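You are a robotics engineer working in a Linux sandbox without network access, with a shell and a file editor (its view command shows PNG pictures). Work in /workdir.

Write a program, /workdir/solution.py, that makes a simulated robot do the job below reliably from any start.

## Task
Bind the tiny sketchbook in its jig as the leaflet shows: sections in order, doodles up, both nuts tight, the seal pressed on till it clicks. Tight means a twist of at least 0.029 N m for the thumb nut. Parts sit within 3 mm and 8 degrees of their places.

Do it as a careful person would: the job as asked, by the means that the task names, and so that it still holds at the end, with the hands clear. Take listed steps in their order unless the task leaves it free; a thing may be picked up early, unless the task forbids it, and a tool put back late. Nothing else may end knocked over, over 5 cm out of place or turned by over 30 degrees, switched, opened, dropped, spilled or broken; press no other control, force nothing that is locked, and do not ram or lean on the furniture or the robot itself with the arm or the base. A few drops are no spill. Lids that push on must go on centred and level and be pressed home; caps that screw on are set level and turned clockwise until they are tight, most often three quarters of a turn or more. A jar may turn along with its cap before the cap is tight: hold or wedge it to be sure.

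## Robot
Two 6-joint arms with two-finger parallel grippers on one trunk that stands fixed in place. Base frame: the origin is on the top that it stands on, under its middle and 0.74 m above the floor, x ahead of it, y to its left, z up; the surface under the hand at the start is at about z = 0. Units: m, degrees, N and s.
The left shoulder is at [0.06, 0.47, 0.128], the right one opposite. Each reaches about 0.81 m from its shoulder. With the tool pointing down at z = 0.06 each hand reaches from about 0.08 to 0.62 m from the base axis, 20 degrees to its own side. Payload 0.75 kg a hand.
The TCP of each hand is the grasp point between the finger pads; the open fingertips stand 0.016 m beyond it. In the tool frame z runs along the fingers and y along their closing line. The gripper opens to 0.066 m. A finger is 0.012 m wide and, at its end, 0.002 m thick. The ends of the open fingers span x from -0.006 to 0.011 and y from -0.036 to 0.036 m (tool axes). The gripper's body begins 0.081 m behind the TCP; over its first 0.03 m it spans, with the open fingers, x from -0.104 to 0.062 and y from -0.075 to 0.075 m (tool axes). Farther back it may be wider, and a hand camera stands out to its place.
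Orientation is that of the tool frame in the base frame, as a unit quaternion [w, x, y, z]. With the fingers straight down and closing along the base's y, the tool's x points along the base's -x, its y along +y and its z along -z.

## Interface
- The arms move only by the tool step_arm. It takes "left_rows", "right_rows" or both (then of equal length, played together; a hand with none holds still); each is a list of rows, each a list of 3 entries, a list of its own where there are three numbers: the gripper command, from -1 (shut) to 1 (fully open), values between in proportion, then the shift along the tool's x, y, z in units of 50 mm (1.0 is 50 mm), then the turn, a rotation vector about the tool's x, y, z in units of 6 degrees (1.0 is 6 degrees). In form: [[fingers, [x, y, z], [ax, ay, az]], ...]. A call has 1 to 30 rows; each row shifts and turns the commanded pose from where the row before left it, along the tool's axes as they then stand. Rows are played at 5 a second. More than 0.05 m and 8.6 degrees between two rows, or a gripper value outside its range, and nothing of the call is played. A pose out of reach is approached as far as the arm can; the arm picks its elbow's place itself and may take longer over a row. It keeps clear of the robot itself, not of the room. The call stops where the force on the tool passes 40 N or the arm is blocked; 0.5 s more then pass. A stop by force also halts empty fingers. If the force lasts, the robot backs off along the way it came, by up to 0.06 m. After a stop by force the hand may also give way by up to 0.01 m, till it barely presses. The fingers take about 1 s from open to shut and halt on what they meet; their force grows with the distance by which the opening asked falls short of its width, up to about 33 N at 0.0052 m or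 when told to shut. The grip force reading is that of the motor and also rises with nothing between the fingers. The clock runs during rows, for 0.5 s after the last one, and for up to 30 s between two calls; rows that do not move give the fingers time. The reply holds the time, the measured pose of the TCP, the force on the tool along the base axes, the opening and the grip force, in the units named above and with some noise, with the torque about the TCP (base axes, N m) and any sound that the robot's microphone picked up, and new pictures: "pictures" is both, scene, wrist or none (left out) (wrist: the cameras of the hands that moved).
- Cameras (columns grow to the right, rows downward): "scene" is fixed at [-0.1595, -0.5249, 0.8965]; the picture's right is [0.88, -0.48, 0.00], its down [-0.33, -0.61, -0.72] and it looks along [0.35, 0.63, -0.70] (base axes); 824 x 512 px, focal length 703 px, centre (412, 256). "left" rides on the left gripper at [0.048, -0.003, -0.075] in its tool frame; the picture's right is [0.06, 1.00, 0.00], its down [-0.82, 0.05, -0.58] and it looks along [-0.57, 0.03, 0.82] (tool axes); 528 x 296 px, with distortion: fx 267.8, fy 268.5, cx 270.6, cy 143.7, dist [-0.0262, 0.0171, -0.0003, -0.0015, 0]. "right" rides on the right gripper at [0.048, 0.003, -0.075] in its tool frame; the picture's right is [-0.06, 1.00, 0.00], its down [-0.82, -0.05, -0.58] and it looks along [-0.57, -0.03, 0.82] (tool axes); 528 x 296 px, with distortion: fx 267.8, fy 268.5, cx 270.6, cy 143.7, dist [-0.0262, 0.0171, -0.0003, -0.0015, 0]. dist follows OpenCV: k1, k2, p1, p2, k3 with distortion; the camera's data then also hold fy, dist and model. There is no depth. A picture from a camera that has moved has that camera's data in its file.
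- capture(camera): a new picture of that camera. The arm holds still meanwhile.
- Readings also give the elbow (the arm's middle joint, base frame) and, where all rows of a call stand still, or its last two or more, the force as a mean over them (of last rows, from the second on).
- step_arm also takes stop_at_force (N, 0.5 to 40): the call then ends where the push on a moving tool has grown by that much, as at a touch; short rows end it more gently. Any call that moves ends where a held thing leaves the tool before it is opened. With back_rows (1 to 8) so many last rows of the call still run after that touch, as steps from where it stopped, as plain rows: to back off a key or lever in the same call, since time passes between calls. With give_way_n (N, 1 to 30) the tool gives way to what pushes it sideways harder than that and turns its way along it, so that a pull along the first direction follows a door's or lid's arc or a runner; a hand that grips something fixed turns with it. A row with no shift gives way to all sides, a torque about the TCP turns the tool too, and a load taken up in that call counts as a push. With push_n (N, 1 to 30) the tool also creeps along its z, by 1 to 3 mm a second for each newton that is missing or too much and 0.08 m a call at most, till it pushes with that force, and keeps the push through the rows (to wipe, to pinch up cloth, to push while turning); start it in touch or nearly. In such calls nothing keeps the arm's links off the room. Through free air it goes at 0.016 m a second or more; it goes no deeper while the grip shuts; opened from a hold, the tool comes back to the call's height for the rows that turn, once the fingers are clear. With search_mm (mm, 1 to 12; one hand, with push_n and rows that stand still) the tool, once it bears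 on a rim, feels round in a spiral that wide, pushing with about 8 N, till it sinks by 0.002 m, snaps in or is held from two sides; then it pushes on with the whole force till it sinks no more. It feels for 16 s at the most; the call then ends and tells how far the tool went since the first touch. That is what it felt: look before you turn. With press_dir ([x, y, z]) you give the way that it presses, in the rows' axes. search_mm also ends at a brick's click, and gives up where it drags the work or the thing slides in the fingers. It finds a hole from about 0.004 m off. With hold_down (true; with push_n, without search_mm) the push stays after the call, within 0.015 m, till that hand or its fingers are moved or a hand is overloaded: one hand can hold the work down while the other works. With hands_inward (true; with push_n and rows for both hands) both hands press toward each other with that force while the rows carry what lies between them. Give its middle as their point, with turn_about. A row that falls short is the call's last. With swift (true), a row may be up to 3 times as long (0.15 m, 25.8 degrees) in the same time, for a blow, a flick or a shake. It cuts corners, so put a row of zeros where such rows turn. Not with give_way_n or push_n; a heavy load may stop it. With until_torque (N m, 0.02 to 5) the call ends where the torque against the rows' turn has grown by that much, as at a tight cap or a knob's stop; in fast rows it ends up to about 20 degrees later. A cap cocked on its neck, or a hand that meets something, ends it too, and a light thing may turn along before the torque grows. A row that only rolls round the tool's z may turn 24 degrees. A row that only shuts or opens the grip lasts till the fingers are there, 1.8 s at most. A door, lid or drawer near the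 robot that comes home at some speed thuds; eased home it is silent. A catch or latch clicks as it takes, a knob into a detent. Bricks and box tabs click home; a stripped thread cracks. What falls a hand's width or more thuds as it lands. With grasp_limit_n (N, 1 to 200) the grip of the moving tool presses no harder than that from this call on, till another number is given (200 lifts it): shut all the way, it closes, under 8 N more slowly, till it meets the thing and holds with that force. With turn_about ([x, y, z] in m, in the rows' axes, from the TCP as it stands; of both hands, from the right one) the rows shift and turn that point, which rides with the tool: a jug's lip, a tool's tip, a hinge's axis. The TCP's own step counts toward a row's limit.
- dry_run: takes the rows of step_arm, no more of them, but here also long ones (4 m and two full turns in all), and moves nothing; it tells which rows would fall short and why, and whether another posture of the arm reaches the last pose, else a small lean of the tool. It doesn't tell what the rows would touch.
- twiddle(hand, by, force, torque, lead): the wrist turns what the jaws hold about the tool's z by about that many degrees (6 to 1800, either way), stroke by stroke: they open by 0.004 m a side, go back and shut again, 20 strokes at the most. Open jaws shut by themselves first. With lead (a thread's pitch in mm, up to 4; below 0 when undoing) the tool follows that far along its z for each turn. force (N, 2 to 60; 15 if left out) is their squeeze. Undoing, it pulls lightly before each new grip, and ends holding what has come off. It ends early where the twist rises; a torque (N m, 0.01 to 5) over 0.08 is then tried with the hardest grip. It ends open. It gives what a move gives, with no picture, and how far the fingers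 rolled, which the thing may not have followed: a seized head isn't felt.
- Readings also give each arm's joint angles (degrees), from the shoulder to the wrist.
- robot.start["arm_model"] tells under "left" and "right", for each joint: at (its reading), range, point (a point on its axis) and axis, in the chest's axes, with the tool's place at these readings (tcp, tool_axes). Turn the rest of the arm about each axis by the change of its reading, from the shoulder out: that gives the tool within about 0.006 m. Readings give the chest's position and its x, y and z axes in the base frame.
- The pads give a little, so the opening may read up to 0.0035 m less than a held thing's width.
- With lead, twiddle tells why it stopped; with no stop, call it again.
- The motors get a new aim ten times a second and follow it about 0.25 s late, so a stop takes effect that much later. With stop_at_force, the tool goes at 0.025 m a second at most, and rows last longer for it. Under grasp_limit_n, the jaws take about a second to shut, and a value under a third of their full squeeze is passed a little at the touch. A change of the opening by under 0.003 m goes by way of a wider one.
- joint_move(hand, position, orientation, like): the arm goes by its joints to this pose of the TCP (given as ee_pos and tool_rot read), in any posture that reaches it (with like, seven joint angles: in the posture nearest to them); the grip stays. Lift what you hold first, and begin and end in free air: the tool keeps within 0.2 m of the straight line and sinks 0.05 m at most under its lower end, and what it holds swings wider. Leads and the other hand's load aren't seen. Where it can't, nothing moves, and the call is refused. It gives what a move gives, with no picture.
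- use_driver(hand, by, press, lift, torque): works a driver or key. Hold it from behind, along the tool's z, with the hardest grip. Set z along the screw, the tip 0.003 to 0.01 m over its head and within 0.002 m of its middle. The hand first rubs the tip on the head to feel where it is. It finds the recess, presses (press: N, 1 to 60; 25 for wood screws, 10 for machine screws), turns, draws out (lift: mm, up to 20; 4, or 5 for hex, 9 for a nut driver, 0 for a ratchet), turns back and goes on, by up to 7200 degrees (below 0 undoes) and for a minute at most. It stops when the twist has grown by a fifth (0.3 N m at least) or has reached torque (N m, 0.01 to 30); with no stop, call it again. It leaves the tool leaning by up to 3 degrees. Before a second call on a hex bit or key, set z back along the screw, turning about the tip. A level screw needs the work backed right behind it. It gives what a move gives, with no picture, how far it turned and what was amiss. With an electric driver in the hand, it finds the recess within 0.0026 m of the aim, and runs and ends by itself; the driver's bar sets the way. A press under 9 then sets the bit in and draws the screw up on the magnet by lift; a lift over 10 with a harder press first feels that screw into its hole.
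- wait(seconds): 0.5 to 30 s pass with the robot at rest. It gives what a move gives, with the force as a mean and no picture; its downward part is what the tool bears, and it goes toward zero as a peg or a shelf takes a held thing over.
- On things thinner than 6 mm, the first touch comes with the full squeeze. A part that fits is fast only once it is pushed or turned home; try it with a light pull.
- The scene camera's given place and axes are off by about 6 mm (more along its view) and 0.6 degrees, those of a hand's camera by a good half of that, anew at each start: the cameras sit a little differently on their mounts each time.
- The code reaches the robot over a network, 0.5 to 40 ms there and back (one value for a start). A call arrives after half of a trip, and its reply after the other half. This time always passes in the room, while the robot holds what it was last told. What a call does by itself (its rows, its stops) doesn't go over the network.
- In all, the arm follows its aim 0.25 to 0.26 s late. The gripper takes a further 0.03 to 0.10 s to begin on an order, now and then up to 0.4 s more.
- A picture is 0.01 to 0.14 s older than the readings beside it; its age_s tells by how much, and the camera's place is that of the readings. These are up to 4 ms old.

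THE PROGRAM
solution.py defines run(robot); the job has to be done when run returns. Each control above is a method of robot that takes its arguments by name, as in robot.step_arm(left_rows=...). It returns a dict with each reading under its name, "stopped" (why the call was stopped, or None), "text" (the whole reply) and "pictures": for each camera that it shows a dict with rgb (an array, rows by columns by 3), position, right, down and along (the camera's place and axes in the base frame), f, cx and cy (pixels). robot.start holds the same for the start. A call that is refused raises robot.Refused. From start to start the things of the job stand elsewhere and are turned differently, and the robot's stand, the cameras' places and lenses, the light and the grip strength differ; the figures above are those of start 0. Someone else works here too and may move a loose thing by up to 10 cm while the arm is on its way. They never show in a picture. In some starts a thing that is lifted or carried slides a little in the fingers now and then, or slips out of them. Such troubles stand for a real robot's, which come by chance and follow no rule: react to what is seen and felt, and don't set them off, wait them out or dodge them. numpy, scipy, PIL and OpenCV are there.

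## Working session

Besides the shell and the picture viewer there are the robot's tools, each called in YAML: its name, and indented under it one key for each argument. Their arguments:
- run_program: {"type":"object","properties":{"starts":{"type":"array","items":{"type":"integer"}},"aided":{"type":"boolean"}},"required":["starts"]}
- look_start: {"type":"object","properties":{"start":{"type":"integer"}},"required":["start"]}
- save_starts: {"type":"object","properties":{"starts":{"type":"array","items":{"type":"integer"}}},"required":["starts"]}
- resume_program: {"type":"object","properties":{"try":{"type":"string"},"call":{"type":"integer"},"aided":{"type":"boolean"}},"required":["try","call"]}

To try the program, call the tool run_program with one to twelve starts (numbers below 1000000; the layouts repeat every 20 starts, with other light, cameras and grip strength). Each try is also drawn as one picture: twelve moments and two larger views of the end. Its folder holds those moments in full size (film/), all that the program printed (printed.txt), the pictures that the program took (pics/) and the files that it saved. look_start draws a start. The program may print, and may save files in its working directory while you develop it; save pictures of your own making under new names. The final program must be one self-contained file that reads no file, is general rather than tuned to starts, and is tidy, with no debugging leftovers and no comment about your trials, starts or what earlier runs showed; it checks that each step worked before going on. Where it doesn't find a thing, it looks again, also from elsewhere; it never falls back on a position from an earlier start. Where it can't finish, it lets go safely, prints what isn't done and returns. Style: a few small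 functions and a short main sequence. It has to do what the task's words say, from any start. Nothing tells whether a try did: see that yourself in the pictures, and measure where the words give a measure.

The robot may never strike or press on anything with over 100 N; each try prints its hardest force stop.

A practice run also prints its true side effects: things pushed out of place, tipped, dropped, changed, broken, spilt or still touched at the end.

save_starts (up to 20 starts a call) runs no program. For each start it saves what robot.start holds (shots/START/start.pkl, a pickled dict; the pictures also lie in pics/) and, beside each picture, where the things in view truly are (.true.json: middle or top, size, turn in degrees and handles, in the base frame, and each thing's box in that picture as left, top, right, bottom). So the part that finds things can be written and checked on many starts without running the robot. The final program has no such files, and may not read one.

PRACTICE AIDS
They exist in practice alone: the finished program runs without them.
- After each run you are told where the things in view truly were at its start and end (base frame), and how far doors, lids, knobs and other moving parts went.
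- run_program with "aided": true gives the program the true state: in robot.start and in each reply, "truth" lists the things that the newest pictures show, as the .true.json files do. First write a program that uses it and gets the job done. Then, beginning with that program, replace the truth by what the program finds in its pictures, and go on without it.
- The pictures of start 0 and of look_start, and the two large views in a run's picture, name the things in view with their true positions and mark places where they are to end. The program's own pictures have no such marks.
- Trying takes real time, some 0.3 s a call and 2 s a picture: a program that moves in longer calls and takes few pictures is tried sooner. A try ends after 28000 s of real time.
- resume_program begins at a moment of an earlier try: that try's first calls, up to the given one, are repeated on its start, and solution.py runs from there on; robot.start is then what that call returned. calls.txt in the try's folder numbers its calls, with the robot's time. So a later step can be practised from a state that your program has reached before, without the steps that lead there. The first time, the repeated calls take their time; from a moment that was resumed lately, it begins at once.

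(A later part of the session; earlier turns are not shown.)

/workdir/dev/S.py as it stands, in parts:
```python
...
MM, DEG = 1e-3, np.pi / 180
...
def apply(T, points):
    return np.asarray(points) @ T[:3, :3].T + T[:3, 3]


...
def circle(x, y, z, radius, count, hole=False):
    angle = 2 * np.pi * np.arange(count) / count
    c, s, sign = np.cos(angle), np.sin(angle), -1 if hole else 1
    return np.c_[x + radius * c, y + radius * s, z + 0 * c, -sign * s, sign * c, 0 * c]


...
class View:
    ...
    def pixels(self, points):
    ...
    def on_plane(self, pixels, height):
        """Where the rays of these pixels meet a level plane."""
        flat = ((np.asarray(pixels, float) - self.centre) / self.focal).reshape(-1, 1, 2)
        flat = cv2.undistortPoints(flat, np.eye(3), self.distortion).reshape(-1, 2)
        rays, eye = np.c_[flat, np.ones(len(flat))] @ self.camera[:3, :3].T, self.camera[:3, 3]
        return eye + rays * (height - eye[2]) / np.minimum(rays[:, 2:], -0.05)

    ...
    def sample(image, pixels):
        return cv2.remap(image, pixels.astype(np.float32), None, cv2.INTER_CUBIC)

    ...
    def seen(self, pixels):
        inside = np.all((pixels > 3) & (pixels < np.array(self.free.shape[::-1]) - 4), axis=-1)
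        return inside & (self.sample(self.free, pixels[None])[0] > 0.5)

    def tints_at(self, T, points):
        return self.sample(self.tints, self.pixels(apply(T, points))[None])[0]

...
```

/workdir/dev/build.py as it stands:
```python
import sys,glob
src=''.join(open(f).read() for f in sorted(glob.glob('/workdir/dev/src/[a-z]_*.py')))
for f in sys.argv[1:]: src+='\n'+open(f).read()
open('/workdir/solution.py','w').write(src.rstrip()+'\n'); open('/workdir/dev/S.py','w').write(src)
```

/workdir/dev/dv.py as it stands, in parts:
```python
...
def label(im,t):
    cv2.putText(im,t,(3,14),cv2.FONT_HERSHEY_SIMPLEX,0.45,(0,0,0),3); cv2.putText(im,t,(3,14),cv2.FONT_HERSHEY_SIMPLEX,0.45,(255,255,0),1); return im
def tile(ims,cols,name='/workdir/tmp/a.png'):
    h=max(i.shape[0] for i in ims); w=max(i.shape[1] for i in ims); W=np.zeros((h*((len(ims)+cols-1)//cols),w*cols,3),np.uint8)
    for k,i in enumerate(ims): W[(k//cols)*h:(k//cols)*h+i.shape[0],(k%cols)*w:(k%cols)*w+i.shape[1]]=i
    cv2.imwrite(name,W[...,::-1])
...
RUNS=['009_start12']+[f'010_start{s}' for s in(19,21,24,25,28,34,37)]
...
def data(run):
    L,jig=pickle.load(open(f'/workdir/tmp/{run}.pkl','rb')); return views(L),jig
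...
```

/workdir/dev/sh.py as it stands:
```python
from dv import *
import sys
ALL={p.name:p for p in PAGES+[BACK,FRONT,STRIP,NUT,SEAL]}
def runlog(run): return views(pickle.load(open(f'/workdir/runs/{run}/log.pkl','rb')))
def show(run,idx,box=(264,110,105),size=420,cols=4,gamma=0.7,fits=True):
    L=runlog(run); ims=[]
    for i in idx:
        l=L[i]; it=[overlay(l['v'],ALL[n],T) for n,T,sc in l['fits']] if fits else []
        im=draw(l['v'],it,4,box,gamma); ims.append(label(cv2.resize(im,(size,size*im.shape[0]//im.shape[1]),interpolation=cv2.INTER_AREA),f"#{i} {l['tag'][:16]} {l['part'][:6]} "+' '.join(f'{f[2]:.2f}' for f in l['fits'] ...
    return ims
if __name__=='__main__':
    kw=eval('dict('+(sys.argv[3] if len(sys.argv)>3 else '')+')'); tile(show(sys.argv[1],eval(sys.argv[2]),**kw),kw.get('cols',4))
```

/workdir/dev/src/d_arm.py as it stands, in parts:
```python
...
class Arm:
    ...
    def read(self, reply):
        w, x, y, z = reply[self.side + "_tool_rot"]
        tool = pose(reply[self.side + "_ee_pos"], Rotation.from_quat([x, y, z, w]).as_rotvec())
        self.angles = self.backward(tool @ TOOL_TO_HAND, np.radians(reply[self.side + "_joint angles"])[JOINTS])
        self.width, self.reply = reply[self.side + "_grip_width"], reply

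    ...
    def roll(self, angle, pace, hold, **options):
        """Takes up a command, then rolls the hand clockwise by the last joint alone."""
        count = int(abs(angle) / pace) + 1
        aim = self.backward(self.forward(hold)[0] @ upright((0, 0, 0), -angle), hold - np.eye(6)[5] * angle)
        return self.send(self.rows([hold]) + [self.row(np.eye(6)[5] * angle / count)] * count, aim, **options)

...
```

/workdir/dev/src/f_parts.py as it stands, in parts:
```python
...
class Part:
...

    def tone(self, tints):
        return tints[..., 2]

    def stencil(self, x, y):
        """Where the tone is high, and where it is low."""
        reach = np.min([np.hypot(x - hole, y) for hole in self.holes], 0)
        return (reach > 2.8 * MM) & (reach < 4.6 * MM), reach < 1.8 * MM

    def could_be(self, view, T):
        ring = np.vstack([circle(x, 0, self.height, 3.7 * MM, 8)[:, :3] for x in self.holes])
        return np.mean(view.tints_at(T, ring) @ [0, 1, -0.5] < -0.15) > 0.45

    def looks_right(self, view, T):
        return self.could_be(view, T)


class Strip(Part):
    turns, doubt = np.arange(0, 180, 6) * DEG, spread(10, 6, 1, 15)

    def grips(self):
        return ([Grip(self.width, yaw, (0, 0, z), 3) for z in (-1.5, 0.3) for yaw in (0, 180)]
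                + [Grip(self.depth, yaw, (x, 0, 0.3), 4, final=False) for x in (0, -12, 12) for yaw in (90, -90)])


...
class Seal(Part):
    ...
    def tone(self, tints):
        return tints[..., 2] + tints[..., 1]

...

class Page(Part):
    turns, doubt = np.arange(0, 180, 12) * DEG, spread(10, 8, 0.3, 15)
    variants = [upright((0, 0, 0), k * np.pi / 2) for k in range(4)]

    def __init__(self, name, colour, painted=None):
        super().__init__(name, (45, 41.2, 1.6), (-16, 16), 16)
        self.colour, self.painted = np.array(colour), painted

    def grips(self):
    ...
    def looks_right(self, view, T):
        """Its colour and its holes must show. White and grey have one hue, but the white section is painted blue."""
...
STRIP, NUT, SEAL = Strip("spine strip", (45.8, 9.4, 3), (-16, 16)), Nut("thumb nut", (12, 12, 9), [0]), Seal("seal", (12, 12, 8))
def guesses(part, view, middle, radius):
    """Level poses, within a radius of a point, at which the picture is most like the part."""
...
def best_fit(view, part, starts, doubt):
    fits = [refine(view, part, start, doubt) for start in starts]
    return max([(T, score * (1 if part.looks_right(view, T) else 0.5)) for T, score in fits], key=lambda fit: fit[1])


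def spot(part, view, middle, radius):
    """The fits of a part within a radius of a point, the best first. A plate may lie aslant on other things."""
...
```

```bash
cd /workdir/runs; for s in 0 3 5 6; do echo == $s; grep -E "STUD|^DIP|^T |PUSH|TROUBLE|STOP|SOUND|fit seal|held|sighted" 021_start$s/log.txt | cut -c1-135 | sed 's/  */ /g' | awk '/^T /{printf "   %s\n",$0; next} /fit seal/{printf "(%s) ",$NF; next} {printf "%s%s",$0,(/^DIP|^PUSH/?"":"\n")}' | cut -c1-230; done
```

```text
== 0
 held [ 0. 2.2 -2.5] [0. 0. 0.]
STUD [310.3 195.1 42. ] [-0. 0. 1.1] 0.8507331335123524 [([310, 200, 39], -90, 0, [0.036, 0.042])]
 sighted [ 411. -138.4 15.4] [0. 0. 0.]
 held [-0. 3.4 -2.6] [0. 0. 0.]
 sighted None
 sighted None
 sighted None
 sighted None
 sighted [140.8 48.2 0. ] [0. 0. 0.]
 sighted [138.7 49.3 0. ] [0. 0. 0.]
 held [ 0. 1.5 -1.1] [0. 0. 0.]
(0.58) DIP 0 0 [ 0. 0.5 -3. ] [0.4 0.1 0.3] [0.8, -0.5, -0.9]   T [([310, 193, 43], 132, 0, [0.039, 0.048])] [([310, 201, 39], -90, 0, [0.036, 0.042])]
(0.51) DIP 0 0.7 [-0.5 0.7 -2.1] [ 0.1 0.2 -0.2] [0.8, -0.4, 0.2]   T [([309, 193, 44], 131, 0, [0.04, 0.048])] [([309, 201, 39], -90, 0, [0.036, 0.042])]
(0.52) DIP 0 -0.7 [-0.4 -0.4 -3.4] [ 0.4 0.4 -0.1] [1.5, -2.0, 0.4]   T [([309, 192, 43], 131, 0, [0.039, 0.047])] [([310, 200, 39], -90, 0, [0.036, 0.042])]
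(0.60) DIP 0.7 0 [ 0.4 0.4 -3.2] [0.4 0.1 0.3] [3.5, -4.1, 2.3]   T [([310, 193, 43], 132, 0, [0.039, 0.047])] [([310, 200, 39], -90, 0, [0.036, 0.042])]
(0.52) DIP -0.7 0 [-0.6 0.3 -3.5] [0.4 0.2 0.3] [1.1, -0.5, -0.1]   T [([309, 193, 43], 131, 0, [0.039, 0.047])] [([309, 201, 39], -90, 0, [0.036, 0.042])]
(0.58) DIP 0 1.4 [-0.5 0.3 -2.5] [ 0.3 0.2 -0.1] [3.9, -5.4, 0.7]   T [([309, 193, 44], 131, 0, [0.04, 0.048])] [([309, 201, 39], -90, 0, [0.036, 0.042])]
(0.63) DIP 0 -1.4 [-0.9 -0.9 -2.8] [ 0.6 0.3 -0.1] [-0.9, 0.6, -0.3]   T [([309, 192, 44], 131, 0, [0.04, 0.048])] [([309, 200, 39], -90, 0, [0.036, 0.042])]
(0.58)  SOUND snap
DIP 1.4 0 [ 0.4 -0. -3.9] [0.7 0.3 0.4] [-2.8, 3.0, -1.6]   T [([310, 192, 43], 132, 0, [0.039, 0.047])] [([310, 200, 40], -90, 0, [0.036, 0.043])]
(0.57) DIP 0 0 [-2. -0. -2.] [0.4 0.1 0.7] [-3.3, 4.2, 1.3]   T [([308, 192, 45], 131, 3, [0.04, 0.049])] [([308, 200, 42], -90, 3, [0.037, 0.046])]
PUSH 4 False [ 0.3 -1.1 -4.7] [-0.1 -0.2 0.6] [0.94, 0.11, 6.47] None None   T [([310, 191, 42], 132, 1, [0.038, 0.046])] [([310, 199, 39], -90, 1, [0.036, 0.042])]
PUSH 8 False [ 0.5 -1.1 -5.1] [-0.1 -0.3 0.6] [-0.62, 1.81, 11.58] None None   T [([310, 191, 42], 132, 0, [0.038, 0.046])] [([310, 199, 39], -90, 0, [0.036, 0.042])]
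PUSH 12 False [ 0.7 -1.2 -5.2] [-0.3 -0.5 0.6] [-1.6, 2.45, 15.83] None None   T [([311, 191, 42], 132, 1, [0.038, 0.046])] [([311, 199, 39], -90, 1, [0.036, 0.042])]
PUSH 16 False [ 0.7 -1.3 -5.5] [-0.3 -0.5 0.6] [-2.46, 3.68, 18.87] None None   T [([311, 191, 42], 131, 1, [0.038, 0.046])] [([311, 199, 39], -90, 1, [0.036, 0.042])]
PUSH 20 False [ 0.9 -1.4 -6. ] [-0.4 -0.6 0.8] [-4.91, 6.32, 23.2] None None   T [([311, 191, 42], 131, 1, [0.038, 0.046])] [([311, 199, 39], -90, 0, [0.036, 0.042])]
PUSH 25 False [ 0.9 -1.4 -6.1] [-0.4 -0.6 0.8] [-6.09, 7.91, 28.86] None None   T [([311, 191, 42], 131, 1, [0.038, 0.046])] [([311, 199, 39], -90, 0, [0.036, 0.042])]
   T [([311, 192, 42], 131, 0, [0.038, 0.046])] [([311, 200, 39], -90, 0, [0.036, 0.042])]
== 3
 held [ 0. 1.8 -0.1] [0. 0. 0.]
STUD [316.2 143.4 42. ] [-0. 0. -0.5] 0.25052887365866217 [([310, 150, 39], -90, 0, [0.036, 0.042])]
 sighted [ 415.4 -163.8 12.2] [0. 0. 0.]
 held [-0. 4.4 -1.7] [0. 0. 0.]
 sighted None
 sighted [262.3 -25.5 0. ] [0. 0. 0.]
 sighted None
 sighted None
 sighted None
 sighted [140.2 47.7 0. ] [0. 0. 0.]
 sighted [141.8 50.3 0. ] [0. 0. 0.]
 held [ 0. 2.6 -1.6] [0. 0. 0.]
(0.24) TROUBLE the seal has shifted in the fingers
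== 5
 held [ 0. 3. -0.1] [0. 0. 0.]
STUD [316.8 190.6 42. ] [-0. 0. -0.5] 0.8507331335123524 [([310, 200, 39], -90, 0, [0.036, 0.042])]
 sighted [ 441.7 -130.1 12.4] [0. 0. 0.]
 held [-0. 3.8 -1.4] [0. 0. 0.]
 sighted None
 sighted [323.1 468.9 37.3] [0. 0. 0.]
 sighted None
 sighted None
 sighted None
 sighted [140.6 49.7 0. ] [0. 0. 0.]
 sighted [142. 50.7 0. ] [0. 0. 0.]
 held [ 0. 2.1 -1.2] [0. 0. 0.]
(0.63)  SOUND snap
DIP 0 0 [ 0.3 0.4 -3.6] [ 0.3 0.1 -0.3] [1.8, -2.1, 1.0]   T [([310, 192, 42], 151, 0, [0.038, 0.046])] [([310, 200, 39], -90, 0, [0.036, 0.042])]
(0.55) DIP 0 0.7 [ 0.5 0.2 -0.9] [-0. 0.1 -0.1] [0.0, 0.4, 4.3]   T [([308, 194, 46], 153, 3, [0.041, 0.05])] [([308, 202, 43], -89, 3, [0.038, 0.048])]
(0.46) DIP 0 -0.7 [ 0.4 0.2 -4. ] [ 0.5 0.3 -0. ] [0.2, -0.3, -0.6]   T [([310, 192, 43], 153, 2, [0.039, 0.047])] [([310, 200, 40], -90, 2, [0.036, 0.044])]
(0.53) DIP 0.7 0 [ 0.6 0.2 -3.6] [ 0.4 0.3 -0.6] [-0.9, -0.2, 0.9]   T [([310, 192, 43], 153, 4, [0.038, 0.047])] [([310, 201, 40], -90, 4, [0.036, 0.045])]
(0.58) DIP -0.7 0 [ 0.1 -0. -3.3] [ 0.1 0.4 -0.5] [1.8, -2.3, -0.7]   T [([309, 193, 43], 153, 4, [0.039, 0.048])] [([309, 201, 41], -90, 4, [0.036, 0.045])]
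(0.63) DIP 0 1.4 [ 0.2 2.2 -2.9] [ 0.2 0.5 -0.2] [-3.7, 2.8, 0.3]   T [([310, 195, 43], 154, 5, [0.039, 0.048])] [([309, 204, 41], -89, 5, [0.036, 0.046])]
(0.61) DIP 0 -1.4 [ 0.3 -1.1 -3.4] [ 0.2 0.2 -0.2] [2.1, -2.1, 0.0]   T [([310, 192, 43], 154, 5, [0.038, 0.048])] [([310, 200, 41], -89, 4, [0.036, 0.045])]
(0.61) DIP 1.4 0 [ 1. 0.2 -1.8] [ 0.1 0.2 -0. ] [-3.2, 3.0, 0.7]   T [([311, 193, 44], 156, 4, [0.04, 0.049])] [([311, 201, 41], -87, 4, [0.036, 0.046])]
(0.47) DIP 0 0 [-0.1 -0.4 -1.6] [ 0.1 0.4 -0.2] [-2.6, 2.3, 2.3]   T [([311, 194, 45], 157, 3, [0.041, 0.049])] [([311, 202, 42], -86, 3, [0.038, 0.046])]
PUSH 4 False [ 0.8 -0.8 -1.7] [-0. 0.2 -0. ] [-1.06, 0.59, 7.44] None None   T [([313, 193, 45], 158, 3, [0.04, 0.049])] [([312, 201, 42], -85, 4, [0.037, 0.046])]
PUSH 8 False [ 1.1 -0.9 -1.8] [-0. 0.1 -0. ] [-2.53, 1.64, 11.73] None None   T [([313, 193, 45], 157, 3, [0.04, 0.049])] [([312, 201, 42], -86, 4, [0.037, 0.046])]
PUSH 12 False [ 1.3 -1. -2.1] [-0.1 -0. -0.1] [-0.83, 0.42, 14.9] None None   T [([313, 193, 44], 157, 3, [0.04, 0.049])] [([313, 201, 41], -86, 4, [0.036, 0.046])]
PUSH 16 False [ 1.9 -0.9 -2.1] [-0.3 -0. -0.2] [-2.45, 1.37, 19.05] None None   T [([314, 193, 44], 157, 4, [0.04, 0.049])] [([313, 201, 41], -86, 5, [0.036, 0.047])]
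PUSH 20 False [ 2.6 -1.3 -2.2] [-0.4 -0.2 -0.3] [-2.66, 1.81, 22.87] None None   T [([314, 193, 44], 157, 4, [0.04, 0.049])] [([314, 201, 41], -86, 5, [0.036, 0.047])]
PUSH 25 False [ 3.2 -1.7 -2.3] [-0.7 -0.6 -0.5] [-4.08, 3.35, 27.85] None None   T [([315, 192, 44], 157, 4, [0.04, 0.049])] [([314, 200, 41], -87, 5, [0.036, 0.046])]
   T [([315, 192, 44], 155, 5, [0.04, 0.049])] [([315, 200, 41], -89, 5, [0.036, 0.046])]
== 6
 held [ 0. 2.1 -0.5] [0. 0. 0.]
 held [ 0. 2.2 -0.7] [0. 0. 0.]
STUD [305.6 144.8 42. ] [-0. -0. -0.1] 0.8507331335123524 [([310, 150, 39], -90, 0, [0.036, 0.042])]
 sighted [ 460.9 -161.8 8.1] [0. 0. 0.]
 held [-0. 3.8 -1.2] [0. 0. 0.]
 sighted None
 sighted None
 sighted None
 sighted None
 sighted [141. 48.4 0. ] [0. 0. 0.]
 sighted [141.8 53.4 0. ] [0. 0. 0.]
 held [ 0. 1.6 -3. ] [0. 0. 0.]
(0.54) DIP 0 0 [-0.6 0.8 -2.7] [ 0.4 0.2 -0.2] [0.0, 0.0, 0.2]   T [([309, 142, 44], 141, 1, [0.039, 0.048])] [([309, 150, 39], -90, 0, [0.036, 0.042])]
(0.57) DIP 0 0.7 [-0.6 1. -1.6] [ 0. 0. -0.2] [1.3, -1.1, 0.6]   T [([309, 143, 44], 141, 0, [0.04, 0.049])] [([309, 151, 39], -90, 0, [0.036, 0.042])]
(0.56) DIP 0 -0.7 [ 0.2 -0.7 -0.6] [-0.3 0. -0.2] [0.7, -0.7, 1.7]   T [([310, 141, 46], 141, 0, [0.042, 0.05])] [([310, 150, 39], -90, 0, [0.036, 0.042])]
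(0.57) DIP 0.7 0 [ 0.5 0.5 -3.1] [ 0.1 0.4 -0.2] [1.9, -2.1, 1.5]   T [([310, 142, 43], 141, 0, [0.039, 0.047])] [([310, 150, 39], -90, 0, [0.036, 0.042])]
(0.58) DIP -0.7 0 [-1.1 0.5 -3.2] [0.2 0.4 0. ] [2.5, -3.1, -0.1]   T [([309, 143, 43], 141, 1, [0.039, 0.047])] [([309, 151, 39], -90, 0, [0.036, 0.042])]
(0.56) DIP 0 1.4 [-0.6 1.6 -2.7] [-0. 0.3 -0.3] [1.9, -2.7, -0.7]   T [([309, 143, 44], 141, 0, [0.04, 0.048])] [([310, 151, 39], -90, 0, [0.036, 0.042])]
(0.60) DIP 0 -1.4 [-0.5 0.5 -3.9] [ 0.6 0.6 -0.2] [-3.3, 3.5, -1.9]   T [([309, 142, 43], 143, 18, [0.036, 0.049])] [([310, 161, 42], -91, 7, [0.036, 0.047])]
(0.47) DIP 1.4 0 [ 1.3 -0.1 -2.6] [0.1 0.3 0. ] [0.0, -1.1, -0.4]   T [([311, 142, 44], 143, 18, [0.038, 0.051])] [([310, 162, 42], -91, 7, [0.036, 0.047])]
(0.52) DIP 0 0 [-0.9 1.1 -4.6] [ 0.3 0.6 -0.8] [-2.1, 0.9, -2.6]   T [([309, 143, 42], 142, 18, [0.036, 0.049])] [([310, 164, 42], -91, 8, [0.036, 0.048])]
PUSH 4 False [ 0.6 -0.7 -5.4] [-0.3 -0. -0.5] [3.27, -4.3, 6.66] None None   T [([310, 141, 41], 142, 16, [0.035, 0.048])] [([311, 165, 42], -92, 8, [0.036, 0.048])]
PUSH 8 False [ 1.1 -1. -6.7] [-0.7 -0.2 -0.5] [1.41, -1.74, 10.91] None None   T [([311, 141, 40], 142, 5, [0.036, 0.045])] [([310, 165, 42], -90, 11, [0.034, 0.049])]
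PUSH 12 False [ 1.6 -1.3 -7.4] [-0.7 -0.3 -0.5] [-2.09, 3.12, 14.39] None None   T [([311, 141, 40], 142, 0, [0.036, 0.044])] [([310, 167, 42], -90, 13, [0.034, 0.049])]
PUSH 16 False [ 2. -1.9 -7.7] [-0.8 -0.3 -0.5] [-2.65, 3.56, 18.68] None None   T [([312, 141, 40], 143, 0, [0.036, 0.044])] [([310, 170, 42], -89, 9, [0.036, 0.049])]
PUSH 20 False [ 2.5 -2.8 -9.4] [-1. -0.5 -0.7] [-2.8, 3.73, 21.93] None None   T [([312, 140, 40], 143, 0, [0.036, 0.044])] [([310, 170, 42], -89, 9, [0.036, 0.049])]
PUSH 25 False [ 3.6 -4.2 -9.6] [-1.3 -0.8 -0.6] [-2.08, 3.17, 27.69] None None   T [([313, 139, 40], 143, 1, [0.036, 0.044])] [([310, 170, 42], -89, 9, [0.036, 0.049])]
   T [([314, 137, 40], 143, 0, [0.036, 0.044])] [([310, 170, 42], -89, 9, [0.036, 0.049])]
```

```bash
cd /workdir/runs; for s in 0 3 5 6; do echo == $s; grep -E -A1 "^#.*(sight/.*seal|find_stud)|^#.*measure.*seal" 021_start$s/log.txt | grep -v "^--" | cut -c1-100 | grep -E "^#|spot|fit" | awk '/^#/{printf "\n%s %s %s",$1,$3,substr($4,1,7); next}{printf "%s",$0}' | head -14; echo; done
```

```text
== 0

#19 left inspect
#20 right sight/l  spot seal [ 411.6 -137.1   12.2] [-0.  0. -0.] score 0.72
#21 right sight/l  spot seal [ 411.  -138.1   15.1] [0. 0. 0.] score 0.92
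#22 left sight/l  spot seal [140.1  48.3  -1.5] [ 0.  0. -0.] score 0.56
#23 left sight/l
#25 right sight/l
#26 left sight/l  spot seal [256.4 293.5   9.9] [ 0. -0.  0.] score 0.36
#27 left sight/l  spot seal [250.6 293.7   8.5] [0. 0. 0.] score 0.26
#28 left sight/l  spot seal [333.7 425.   11.4] [ 0.  0. -0.] score 0.35
#35 right sight/l  spot seal [140.7  48.1   2.8] [-0.  0.  0.] score 0.68
#36 right sight/l  spot seal [140.9  47.3   0.3] [ 0. -0. -0.] score 0.52
#37 left sight/l  spot seal [139.6  50.1  -0.1] [-0.  0. -0.] score 0.53
#38 left sight/l  spot seal [138.5  49.2   1.7] [-0.  0. -0.] score 0.74

== 3

#19 left inspect
#20 right sight/l  spot seal [ 415.9 -162.8    9.6] [-0.  0.  0.] score 0.71
#21 right sight/l  spot seal [ 415.3 -162.9    9.8] [-0.  0.  0.] score 0.61
#22 left sight/l  spot seal [143.1  50.2  -2.3] [-0.  0.  0.] score 0.47
#23 left sight/l  spot seal [141.5  49.6  -1.7] [ 0.  0. -0.] score 0.33
#25 right sight/l  spot seal [251.3 -29.7  13.1] [-0.  0.  0.] score 0.39
#26 right sight/l  spot seal [262.  -31.4  13.2] [-0.  0.  0.] score 0.55
#27 left sight/l  spot seal [279.2  -6.2   1.9] [-0. -0. -0.] score 0.13
#28 left sight/l  spot seal [401.7 404.6  13.3] [-0.  0.  0.] score 0.21
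#29 left sight/l  spot seal [362.3 412.4  11.9] [ 0.  0. -0.] score 0.28
#36 right sight/l  spot seal [139.1  47.5   3.2] [-0.  0.  0.] score 0.80
#37 right sight/l  spot seal [140.2  46.5   0.8] [ 0. -0. -0.] score 0.58
#38 left sight/l  spot seal [141.3  48.5  -5.5] [ 0. -0.  0.] score 0.64

== 5

#19 left inspect
#20 right sight/l  spot seal [ 441.6 -130.4   12.9] [-0.  0. -0.] score 0.75
#21 right sight/l  spot seal [ 441.8 -131.1   15.2] [0. 0. 0.] score 0.92
#22 left sight/l  spot seal [146.9  50.7  -0.2] [-0. -0. -0.] score 0.52
#23 left sight/l
#25 left sight/l  spot seal [320.3 461.4  17.3] [-0.  0. -0.] score 0.49
#26 left sight/l  spot seal [325.5 463.2  21.5] [-0. -0. -0.] score 0.42
#27 left sight/l  spot seal [319.5 475.6  18.6] [ 0. -0. -0.] score 0.54
#28 left sight/l  spot seal [318.7 471.4  15.8] [ 0. -0. -0.] score 0.35
#29 left sight/l  spot seal [359.9 488.6  13.6] [-0.  0.  0.] score 0.41
#30 left sight/l  spot seal [359.8 493.2  13.3] [-0.  0. -0.] score 0.20
#31 left sight/l  spot seal [360.  459.1  10.3] [-0.  0.  0.] score 0.51
#32 left sight/l  spot seal [358.1 460.2   9.2] [ 0. -0.  0.] score 0.31

== 6

#20 left inspect
#21 right sight/l  spot seal [ 460.5 -162.9   10.6] [-0.  0. -0.] score 0.73
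#22 right sight/l  spot seal [ 460.9 -161.8    8.7] [-0. -0.  0.] score 0.66
#23 left sight/l
#25 left sight/l  spot seal [309.8 429.7  12.5] [-0. -0.  0.] score 0.30
#26 left sight/l  spot seal [170.6 694.7  13.3] [ 0. -0.  0.] score 0.43
#27 left sight/l
#28 right sight/l
#35 right sight/l  spot seal [138.6  43.9  11.1] [-0.  0. -0.] score 0.47
#36 right sight/l  spot seal [142.1  46.   11.8] [ 0.  0. -0.] score 0.53
#37 left sight/l  spot seal [141.9  52.2  -3.5] [ 0.  0. -0.] score 0.76
#38 left sight/l  spot seal [143.3  48.6 -13.3] [ 0.  0. -0.] score 0.59
#39 left measure  fit seal [307.  144.7  53.1] [-0.2 -0.2  0.1] score 0.54
```

```bash
cd /workdir/dev; cat > /workdir/tmp/z.py <<'E'
import sys; sys.path.insert(0,'/workdir/dev')
from sh import *
ims=[]
def crop(v,c,r=30,g=0.7,S=260):
    c=np.clip(c,r,[528-r,296-r])
    im=(255*(v.rgb/255)**g).astype(np.uint8)[c[1]-r:c[1]+r,c[0]-r:c[0]+r]
    return cv2.resize(im,(S,S),interpolation=cv2.INTER_CUBIC)
for s,idx in((0,(22,23,37,38)),(3,(22,23,38,39)),(5,(22,23)),(6,(23,37,38))):
    L=runlog(f'021_start{s}')
    for i in idx:
        v=L[i]['v']; ims.append(label(crop(v,v.pixels([(0.141,0.049,0.005)])[0].astype(int)),f'{s}#{i}'))
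L=runlog('021_start3')
ims.append(label(crop(L[19]['v'],np.array([268,115])),'stud')); ims.append(label(crop(L[-1]['v'],np.array([270,105])),'held'))
for s in(0,5,6):
    L=runlog(f'021_start{s}'); i=[i for i,l in enumerate(L) if 'measure' in l['tag'] and l['part']=='seal'][0]; ims.append(label(crop(L[i]['v'],np.array([270,105])),f'held {s}'))
tile(ims,6)
E
python /workdir/tmp/z.py
```

```text
(no output)
```

View /workdir/tmp/a.png

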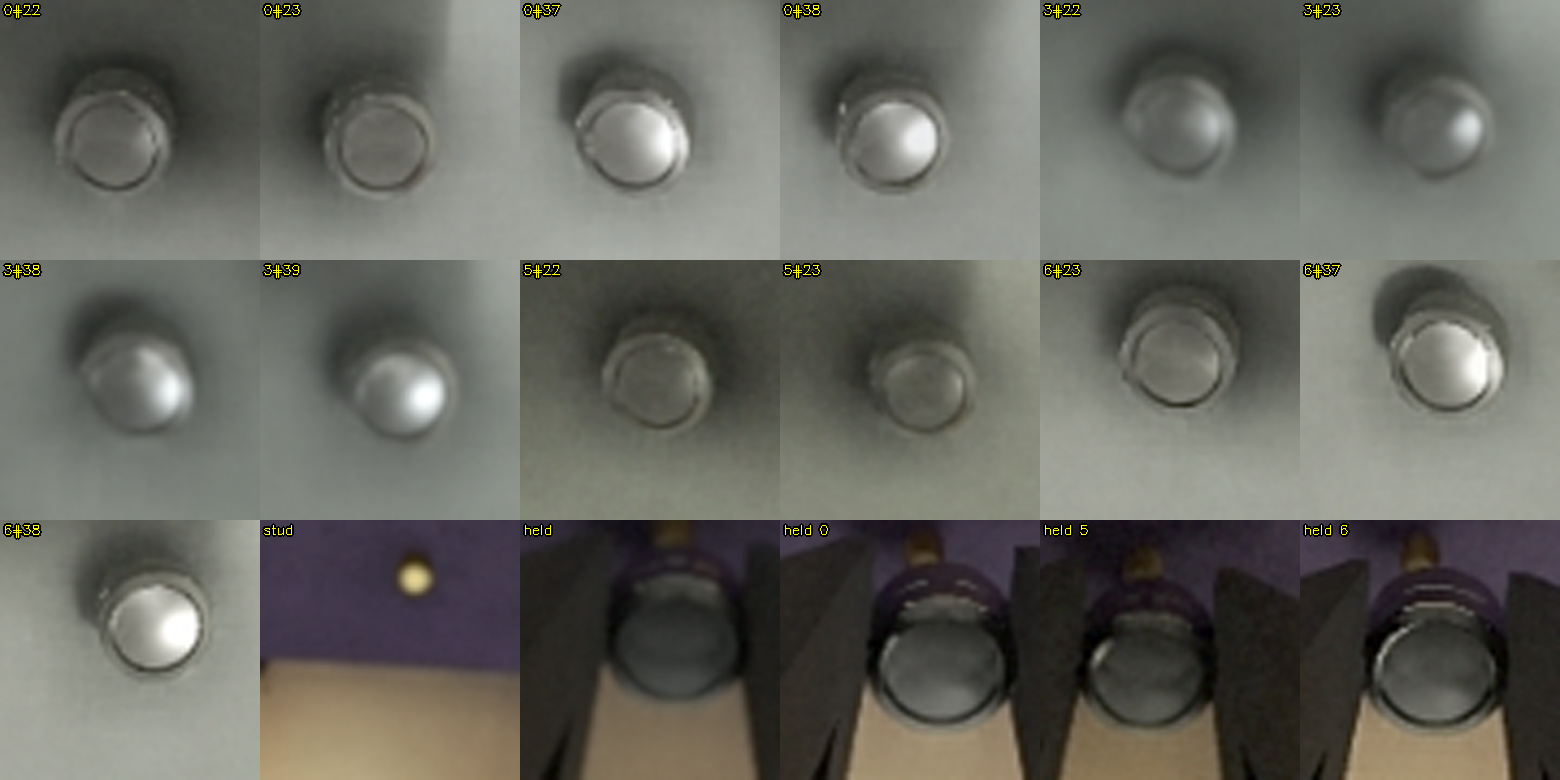

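```bash
cd /workdir/dev; cat > /workdir/tmp/ds.py <<'E'
import sys; sys.path.insert(0,'/workdir/dev')
from sh import *
def dataset(name='seal',runs=('020_start0','021_start0','021_start3','021_start5','021_start6'),old=True):
    D=[]
    src=[(r,runlog(r)) for r in runs]+([(r,data(r)[0]) for r in RUNS] if old else [])
    for run,L in src:
        for i,l in enumerate(L):
            if 'v' not in l: continue
            tr=l.get('truth') or l.get('t') or []
            if isinstance(tr,dict): tr=[tr]
            ts=[t for t in tr if name in t['name']]
            v=l['v']; tag=str(l['tag'])
            if 'measure' in tag or 'pic' in tag or 'calib' in tag or tag in('jig','first'): continue
            far=v.camera[2,3]>0.22
            mid=v.on_plane([v.centre if far else (270,80)],0.013)[0]
            c=[np.r_[t['centre'][:2],t['foot_top_z'][0]] for t in ts]
            c=[p for p in c if v.seen(v.pixels(p[None]+[0,0,0.007]))[0] and np.hypot(*(p-mid)[:2])<(0.19 if far else 0.04) and p[2]<0.03]
            D.append((run,i,far,v,mid,c,l['side']))
    return D
if __name__=='__main__':
    D=dataset(); print(len(D),sum(len(d[5])>0 and d[2] for d in D),sum(len(d[5])>0 and not d[2] for d in D))
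    print([(d[0][-7:],d[1],d[2],round(d[5][0][2],3)) for d in D if d[5]])
E
python /workdir/tmp/ds.py
```

```text
376 33 51
[('_start0', 14, np.True_, np.float64(0.012)), ('_start0', 15, np.True_, np.float64(0.012)), ('_start0', 20, np.False_, np.float64(0.012)), ('_start0', 21, np.False_, np.float64(0.012)), ('_start0', 22, np.False_, np.float64(0.0)), ('_start0', 23, np.False_, np.float64(0.0)), ('_start0', 10, np.True_, np.float64(0.012)), ('_start0', 11, np.True_, np.float64(0.012)), ('_start0', 20, np.False_, np.float64(0.012)), ('_start0', 21, np.False_, np.float64(0.012)), ('_start0', 22, np.False_, np.float64(0.0)), ('_start0', 23, np.False_, np.float64(0.0)), ('_start0', 24, np.True_, np.float64(0.0)), ('_start0', 34, np.True_, np.float64(0.0)), ('_start0', 35, np.False_, np.float64(0.0)), ('_start0', 36, np.False_, np.float64(0.0)), ('_start0', 37, np.False_, np.float64(0.0)), ('_start0', 38, np.False_, np.float64(0.0)), ('_start3', 10, np.True_, np.float64(0.012)), ('_start3', 11, np.True_, np.float64(0.012)), ('_start3', 20, np.False_, np.float64(0.012)), ('_start3', 21, np.False_, np.float64(0.012)), ('_start3', 22, np.False_, np.float64(0.0)), ('_start3', 23, np.False_, np.float64(0.0)), ('_start3', 24, np.True_, np.float64(0.0)), ('_start3', 35, np.True_, np.float64(0.0)), ('_start3', 36, np.False_, np.float64(0.0)), ('_start3', 37, np.False_, np.float64(0.0)), ('_start3', 38, np.False_, np.float64(0.0)), ('_start3', 39, np.False_, np.float64(0.0)), ('_start5', 10, np.True_, np.float64(0.012)), ('_start5', 11, np.True_, np.float64(0.012)), ('_start5', 20, np.False_, np.float64(0.012)), ('_start5', 21, np.False_, np.float64(0.012)), ('_start5', 22, np.False_, np.float64(0.0)), ('_start5', 23, np.False_, np.float64(0.0)), ('_start5', 24, np.True_, np.float64(0.0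)), ('_start5', 38, np.True_, np.float64(0.0)), ('_start5', 39, np.False_, np.float64(0.0)), ('_start5', 40, np.False_, np.float64(0.0)), ('_start5', 41, np.False_, np.float64(0.0)), ('_start5', 42, np.False_, np.float64(0.0)), ('_start6', 10, np.True_, np.float64(0.012)), ('_start6', 11, np.True_, np.float64(0.012)), ('_start6', 21, np.False_, np.float64(0.012)), ('_start6', 22, np.False_, np.float64(0.012)), ('_start6', 23, np.False_, np.float64(0.0)), ('_start6', 24, np.True_, np.float64(0.0)), ('_start6', 29, np.True_, np.float64(0.0)), ('_start6', 34, np.True_, np.float64(0.0)), ('_start6', 35, np.False_, np.float64(0.0)), ('_start6', 36, np.False_, np.float64(0.0)), ('_start6', 37, np.False_, np.float64(0.0)), ('_start6', 38, np.False_, np.float64(0.0)), ('start12', 25, np.True_, np.float64(0.012)), ('start12', 40, np.False_, np.float64(0.012)), ('start12', 41, np.False_, np.float64(0.012)), ('start19', 24, np.True_, np.float64(0.012)), ('start19', 25, np.True_, np.float64(0.012)), ('start19', 38, np.False_, np.float64(0.012)), ('start19', 39, np.False_, np.float64(0.012)), ('start21', 24, np.True_, np.float64(0.012)), ('start21', 25, np.True_, np.float64(0.012)), ('start21', 40, np.False_, np.float64(0.012)), ('start21', 41, np.False_, np.float64(0.012)), ('start24', 24, np.True_, np.float64(0.012)), ('start24', 25, np.True_, np.float64(0.012)), ('start24', 40, np.False_, np.float64(0.012)), ('start24', 41, np.False_, np.float64(0.012)), ('start25', 24, np.True_, np.float64(0.012)), ('start25', 25, np.True_, np.float64(0.012)), ('start25', 40, np.False_, np.float64(0.012)), ('start25', 41, np.False_, np.float64(0.012)), ('start28', 24, np.True_, np.float64(0.012)), ('start28', 25, np.True_, np.float64(0.012)), ('start28', 40, np.False_, np.float64(0.012)), ('start28',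 41, np.False_, np.float64(0.012)), ('start34', 24, np.True_, np.float64(0.012)), ('start34', 25, np.True_, np.float64(0.012)), ('start34', 38, np.False_, np.float64(0.012)), ('start34', 39, np.False_, np.float64(0.012)), ('start37', 25, np.True_, np.float64(0.012)), ('start37', 40, np.False_, np.float64(0.012)), ('start37', 41, np.False_, np.float64(0.012))]
```

```bash
cd /workdir/dev; cat > /workdir/tmp/z.py <<'E'
import sys; sys.path.insert(0,'/workdir/tmp')
from ds import *
D=dataset(); ims=[]
def crop(v,c,r=16,g=0.7,S=130):
    c=np.clip(c,r,[528-r,296-r])
    im=(255*(v.rgb/255)**g).astype(np.uint8)[c[1]-r:c[1]+r,c[0]-r:c[0]+r]
    return cv2.resize(im,(S,S),interpolation=cv2.INTER_CUBIC)
for far in (1,0):
  for run,i,f,v,mid,c,side in D:
    if c and f==far and (far or 'start2' in run or 'start3' in run or '012' in run): ims.append(label(crop(v,v.pixels(c[0][None]+[0,0,0.005])[0].astype(int),16 if far else 30),f'{run[9:]}#{i}'))
tile(ims[:60],12)
E
python /workdir/tmp/z.py
```

```text
(no output)
```

View /workdir/tmp/a.png

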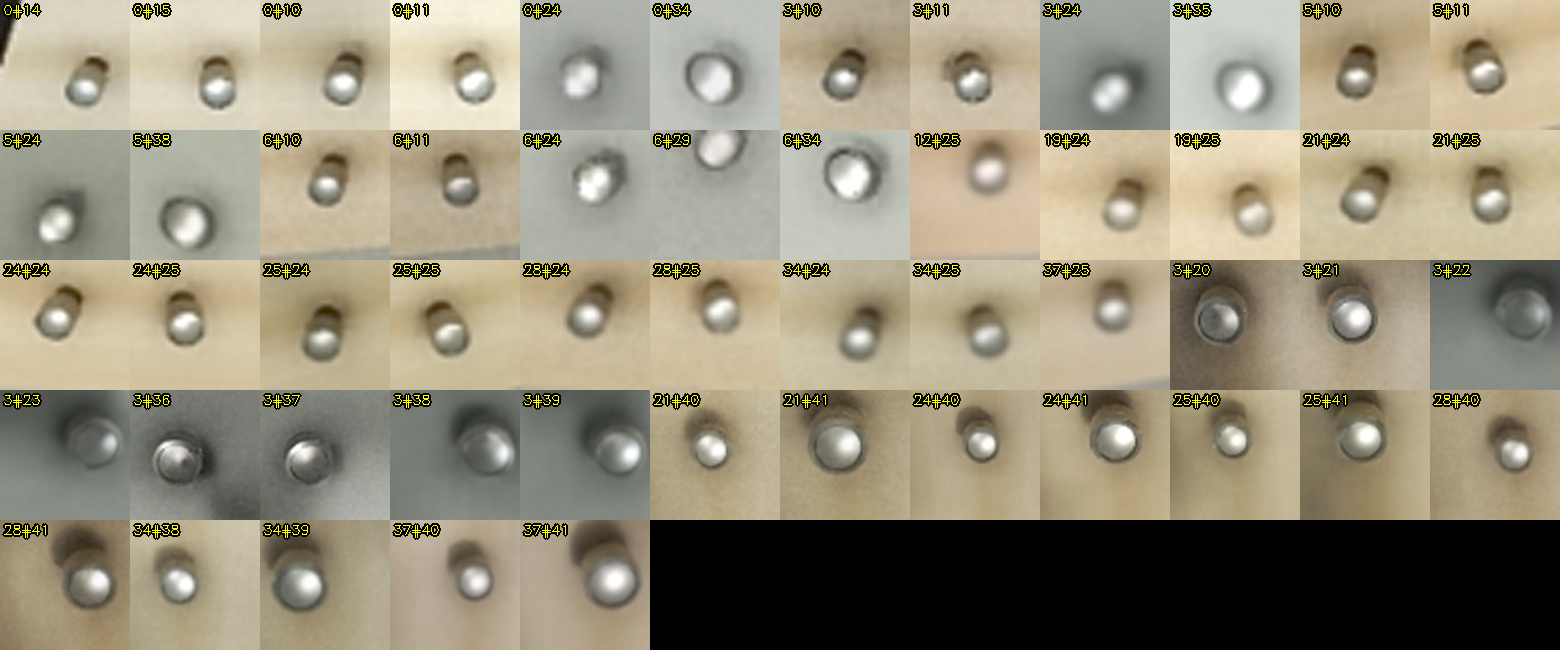

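```bash
cd /workdir/dev; python - <<'E'
def sub(f,a,b,n=1):
    s=open(f).read(); assert s.count(a)>=1,(f,a); open(f,'w').write(s.replace(a,b) if n==0 else s.replace(a,b,n))
s=open('src/f_parts.py').read()
a=s.index('    def tone(self, tints):\n        return tints[..., 2] + tints[..., 1]'); b=s.index('class Page(Part)')
s=s[:a]+'''    def tone(self, tints):
        """Chrome takes on the look of what is around it, but it is a busy spot in quiet surroundings."""
        return 8 * np.hypot(*np.gradient(tints[..., 2]))

    def stencil(self, x, y):
        return np.hypot(x, y) < 6.5 * MM, np.abs(np.hypot(x, y) - 13 * MM) < 2 * MM

    def could_be(self, view, T):
        dome = view.tints_at(T, circle(0, 0, 7.5 * MM, 2 * MM, 12)[:, :3]).mean(0)
        return np.hypot(*(dome[:2] - (0, 0.06))) < 0.17

    def rating(self, view, T, score):
        """How far the brightness changes along the radius rather than across it, on all sides."""
        radii = np.arange(3, 7.1, 0.5)
        rings = np.array([circle(0, 0, 7 * MM, r * MM, 32)[:, :3] for r in radii])
        light = view.sample(view.tints[..., 2], view.pixels(apply(T, rings)))
        along = np.gradient(light, radii, axis=0)
        across = (np.roll(light, 1, 1) - np.roll(light, -1, 1)) / (radii[:, None] * np.pi / 8)
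        along, across = (np.mean(slope.reshape(-1, 8, 4) ** 2, (0, 2)) for slope in (along, across))
        return np.exp(np.mean(np.log(np.clip((along - across) / (along + across + 1e-4), 0.05, 1)))) * self.could_be(view, T)


'''+s[b:]
open('src/f_parts.py','w').write(s)
sub('src/f_parts.py','''    def looks_right(self, view, T):
        return self.could_be(view, T)
''','''    def looks_right(self, view, T):
        return self.could_be(view, T)

    def rating(self, view, T, score):
        return score * (1 if self.looks_right(view, T) else 0.5)
''')
sub('src/f_parts.py','[(T, score * (1 if part.looks_right(view, T) else 0.5)) for T, score in fits]','[(T, part.rating(view, T, score)) for T, score in fits]')
E
python build.py; cat > /workdir/tmp/ev.py <<'E'
import sys,time; sys.path.insert(0,'/workdir/tmp')
from ds import *
D=dataset(); res={0:[],1:[]}; fal={0:[],1:[]}; t0=time.time(); bad=[]
for run,i,far,v,mid,c,side in D:
    if not c and hash(run+str(i))%2 and False: continue
    f=spot(SEAL,v,mid if far or not c else c[0]*[1,1,0]+[0,0,min(c[0][2],0.015)],0.2 if far else 0.05)
    pc=v.pixels(c[0][None]+[0,0,0.007])[0] if c else None
    near=lambda T: c and np.linalg.norm(v.pixels(apply(T,[(0,0,0.007)]))[0]-pc)<(16 if far else 28)
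    good=[s for T,s in f if near(T)]; wrong=[(s,T) for T,s in f if not near(T)]
    if c:
        res[int(far)].append(round(max(good+[0]),2))
        if max(good+[0])<0.5: bad.append((run,i))
    if wrong and wrong[0][0]>0.25: fal[int(far)].append((round(wrong[0][0],2),run[4:],i,tuple(np.round(wrong[0][1][:3,3]*1e3).astype(int).tolist())))
print(time.time()-t0)
for k in(1,0): print('far' if k else 'near',np.sort(res[k])); print(len(fal[k]),[(float(a),*b) for a,*b in sorted(fal[k])[::-1][:14]])
print(bad)
E
python /workdir/tmp/ev.py
```

```text
86.57739925384521
far [0.   0.   0.   0.   0.   0.   0.   0.   0.   0.   0.   0.   0.   0.   0.5  0.55 0.55 0.55 0.59 0.6  0.6  0.6  0.62 0.63 0.74 0.77 0.77 0.78 0.78 0.79 0.82 0.83 0.84]
47 [(0.76, 'start0', 29, (280, 24, 11)), (0.74, 'start34', 24, (296, 15, 14)), (0.66, 'start0', 13, (367, 450, 12)), (0.63, 'start6', 13, (344, 424, 12)), (0.63, 'start6', 10, (307, -21, 11)), (0.63, 'start5', 13, (355, 490, 12)), (0.59, 'start6', 32, (346, 424, 11)), (0.52, 'start0', 12, (353, 428, 13)), (0.51, 'start28', 8, (350, 440, 13)), (0.5, 'start37', 8, (362, 378, 11)), (0.5, 'start3', 10, (289, 2, 12)), (0.49, 'start25', 24, (267, -17, 13)), (0.48, 'start21', 8, (389, 403, 12)), (0.48, 'start19', 24, (286, 15, 12))]
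near [0.51 0.58 0.58 0.6  0.63 0.63 0.64 0.64 0.67 0.67 0.68 0.68 0.68 0.68 0.73 0.75 0.75 0.75 0.76 0.77 0.77 0.77 0.79 0.79 0.79 0.8  0.81 0.81 0.81 0.81 0.81 0.81 0.81
 0.82 0.82 0.83 0.83 0.83 0.84 0.84 0.84 0.84 0.85 0.86 0.86 0.87 0.87 0.89 0.91 0.91 0.92]
69 [(0.92, 'start6', 63, (312, 129, 16)), (0.72, 'start37', 34, (445, -216, 13)), (0.68, 'start0', 30, (320, 168, 19)), (0.67, 'start34', 12, (367, 444, 11)), (0.64, 'start37', 31, (286, -87, 13)), (0.64, 'start37', 12, (329, 379, 13)), (0.63, 'start28', 30, (294, -10, 13)), (0.61, 'start19', 12, (346, 425, 11)), (0.6, 'start37', 30, (287, -87, 13)), (0.56, 'start21', 31, (299, -37, 10)), (0.53, 'start5', 31, (343, 471, 9)), (0.52, 'start5', 67, (325, 178, 12)), (0.51, 'start6', 28, (290, -41, 12)), (0.51, 'start37', 13, (331, 382, 15))]
[('021_start0', 10), ('021_start3', 10), ('021_start5', 10), ('021_start5', 11), ('021_start6', 29), ('010_start19', 24), ('010_start19', 25), ('010_start21', 24), ('010_start24', 24), ('010_start24', 25), ('010_start25', 24), ('010_start25', 25), ('010_start28', 24), ('010_start28', 25), ('010_start34', 24)]
```

```bash
cd /workdir/dev; sed -i 's|return 8 \* np.hypot(\*np.gradient(tints\[..., 2\]))|return np.log(np.hypot(*np.gradient(tints[..., 2])) + 0.01) / 4|' src/f_parts.py; python build.py; python /workdir/tmp/ev.py; cat > /workdir/tmp/z.py <<'E'
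import sys; sys.path.insert(0,'/workdir/tmp')
from ds import *
D=dataset(); 
for run,i,far,v,mid,c,side in D:
    if far and c:
        pc=v.pixels(c[0][None]+[0,0,0.007])[0]
        SEAL.could_be=lambda v,T:True
        g=guesses(SEAL,v,mid,0.2); del SEAL.could_be
        k=[k for k,T in enumerate(g) if np.linalg.norm(v.pixels(apply(T,[(0,0,0.007)]))[0]-pc)<16]
        print(run[9:],i,k[:2],end=' ')
        if k: T=g[k[0]]; print(np.round(v.tints_at(T, circle(0, 0, 7.5 * MM, 2 * MM, 12)[:, :3]).mean(0)[:2],2),end='; ')
E
python /workdir/tmp/z.py
```

```text
86.89978742599487
far [0.   0.44 0.45 0.49 0.5  0.5  0.5  0.54 0.55 0.55 0.55 0.59 0.59 0.6  0.6  0.6  0.61 0.62 0.62 0.63 0.64 0.64 0.64 0.66 0.66 0.68 0.71 0.72 0.74 0.75 0.78 0.81 0.83]
45 [(0.68, 'start5', 13, (356, 490, 11)), (0.63, 'start6', 10, (307, -21, 11)), (0.62, 'start6', 33, (344, 424, 11)), (0.61, 'start0', 13, (367, 451, 12)), (0.5, 'start3', 10, (289, 2, 12)), (0.47, 'start12', 25, (303, -239, 12)), (0.46, 'start3', 24, (287, 1, 12)), (0.45, 'start24', 10, (296, 240, 12)), (0.42, 'start25', 9, (355, 490, 12)), (0.42, 'start12', 9, (329, 528, 12)), (0.41, 'start5', 12, (355, 491, 12)), (0.41, 'start34', 24, (297, 14, 12)), (0.38, 'start5', 36, (338, 465, 11)), (0.38, 'start5', 10, (268, -16, 11))]
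near [0.   0.   0.   0.   0.   0.26 0.51 0.54 0.58 0.58 0.6  0.63 0.63 0.64 0.66 0.67 0.67 0.68 0.68 0.68 0.68 0.7  0.73 0.74 0.76 0.76 0.77 0.78 0.78 0.79 0.8  0.8  0.8
 0.8  0.8  0.81 0.81 0.81 0.82 0.83 0.83 0.84 0.84 0.84 0.85 0.85 0.86 0.86 0.89 0.89 0.89]
63 [(0.92, 'start6', 63, (312, 129, 16)), (0.74, 'start37', 34, (445, -217, 15)), (0.72, 'start19', 12, (379, 424, 16)), (0.68, 'start34', 12, (367, 444, 12)), (0.65, 'start12', 18, (337, 361, 11)), (0.65, 'start0', 30, (320, 167, 18)), (0.64, 'start37', 31, (286, -87, 13)), (0.64, 'start37', 12, (329, 379, 13)), (0.63, 'start28', 30, (294, -10, 13)), (0.56, 'start3', 29, (362, 434, 14)), (0.51, 'start6', 28, (290, -41, 12)), (0.51, 'start24', 12, (324, 446, 12)), (0.5, 'start5', 30, (323, 496, 13)), (0.5, 'start25', 31, (248, -50, 15))]
[('020_start0', 20), ('021_start0', 24), ('021_start5', 20), ('021_start6', 21), ('021_start6', 24), ('021_start6', 29), ('010_start21', 24), ('010_start24', 25), ('010_start24', 40), ('010_start24', 41), ('010_start25', 24), ('010_start28', 25), ('010_start37', 40)]
0 14 [4, 8] [0.01 0.01]; 0 15 [2, 5] [0.02 0.03]; 0 10 [0, 6] [0.04 0.03]; 0 11 [1] [0.06 0.01]; 0 24 [2] [0.01 0.03]; 0 34 [0] [0.01 0.08]; 3 10 [1] [0.01 0.05]; 3 11 [1] [0.03 0.03]; 3 24 [1] [0.02 0.05]; 3 35 [0] [0.03 0.08]; 5 10 [0, 3] [0.02 0.04]; 5 11 [0, 2] [0.02 0.02]; 5 24 [1] [0.01 0.05]; 5 38 [0] [0.02 0.12]; 6 10 [0, 7] [0.   0.01]; 6 11 [0, 5] [0.02 0.01]; 6 24 [0] [0.01 0.03]; 6 29 [] 6 34 [0] [0.01 0.1 ]; 12 25 [0, 59] [0.01 0.12]; 19 24 [1, 5] [ 0.21 -0.32]; 19 25 [2, 3] [0.02 0.04]; 21 24 [0, 2] [-0.01  0.02]; 21 25 [0, 5] [-0.01  0.04]; 24 24 [0, 55] [0.   0.09]; 24 25 [0, 3] [0.01 0.09]; 25 24 [2, 3] [-0.    0.04]; 25 25 [0, 2] [0.   0.02]; 28 24 [0, 58] [-0.01  0.13]; 28 25 [0] [0.01 0.11]; 34 24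 [1, 2] [0.   0.11]; 34 25 [1, 4] [0.04 0.07]; 37 25 [0, 6] [-0.    0.12]; 
```

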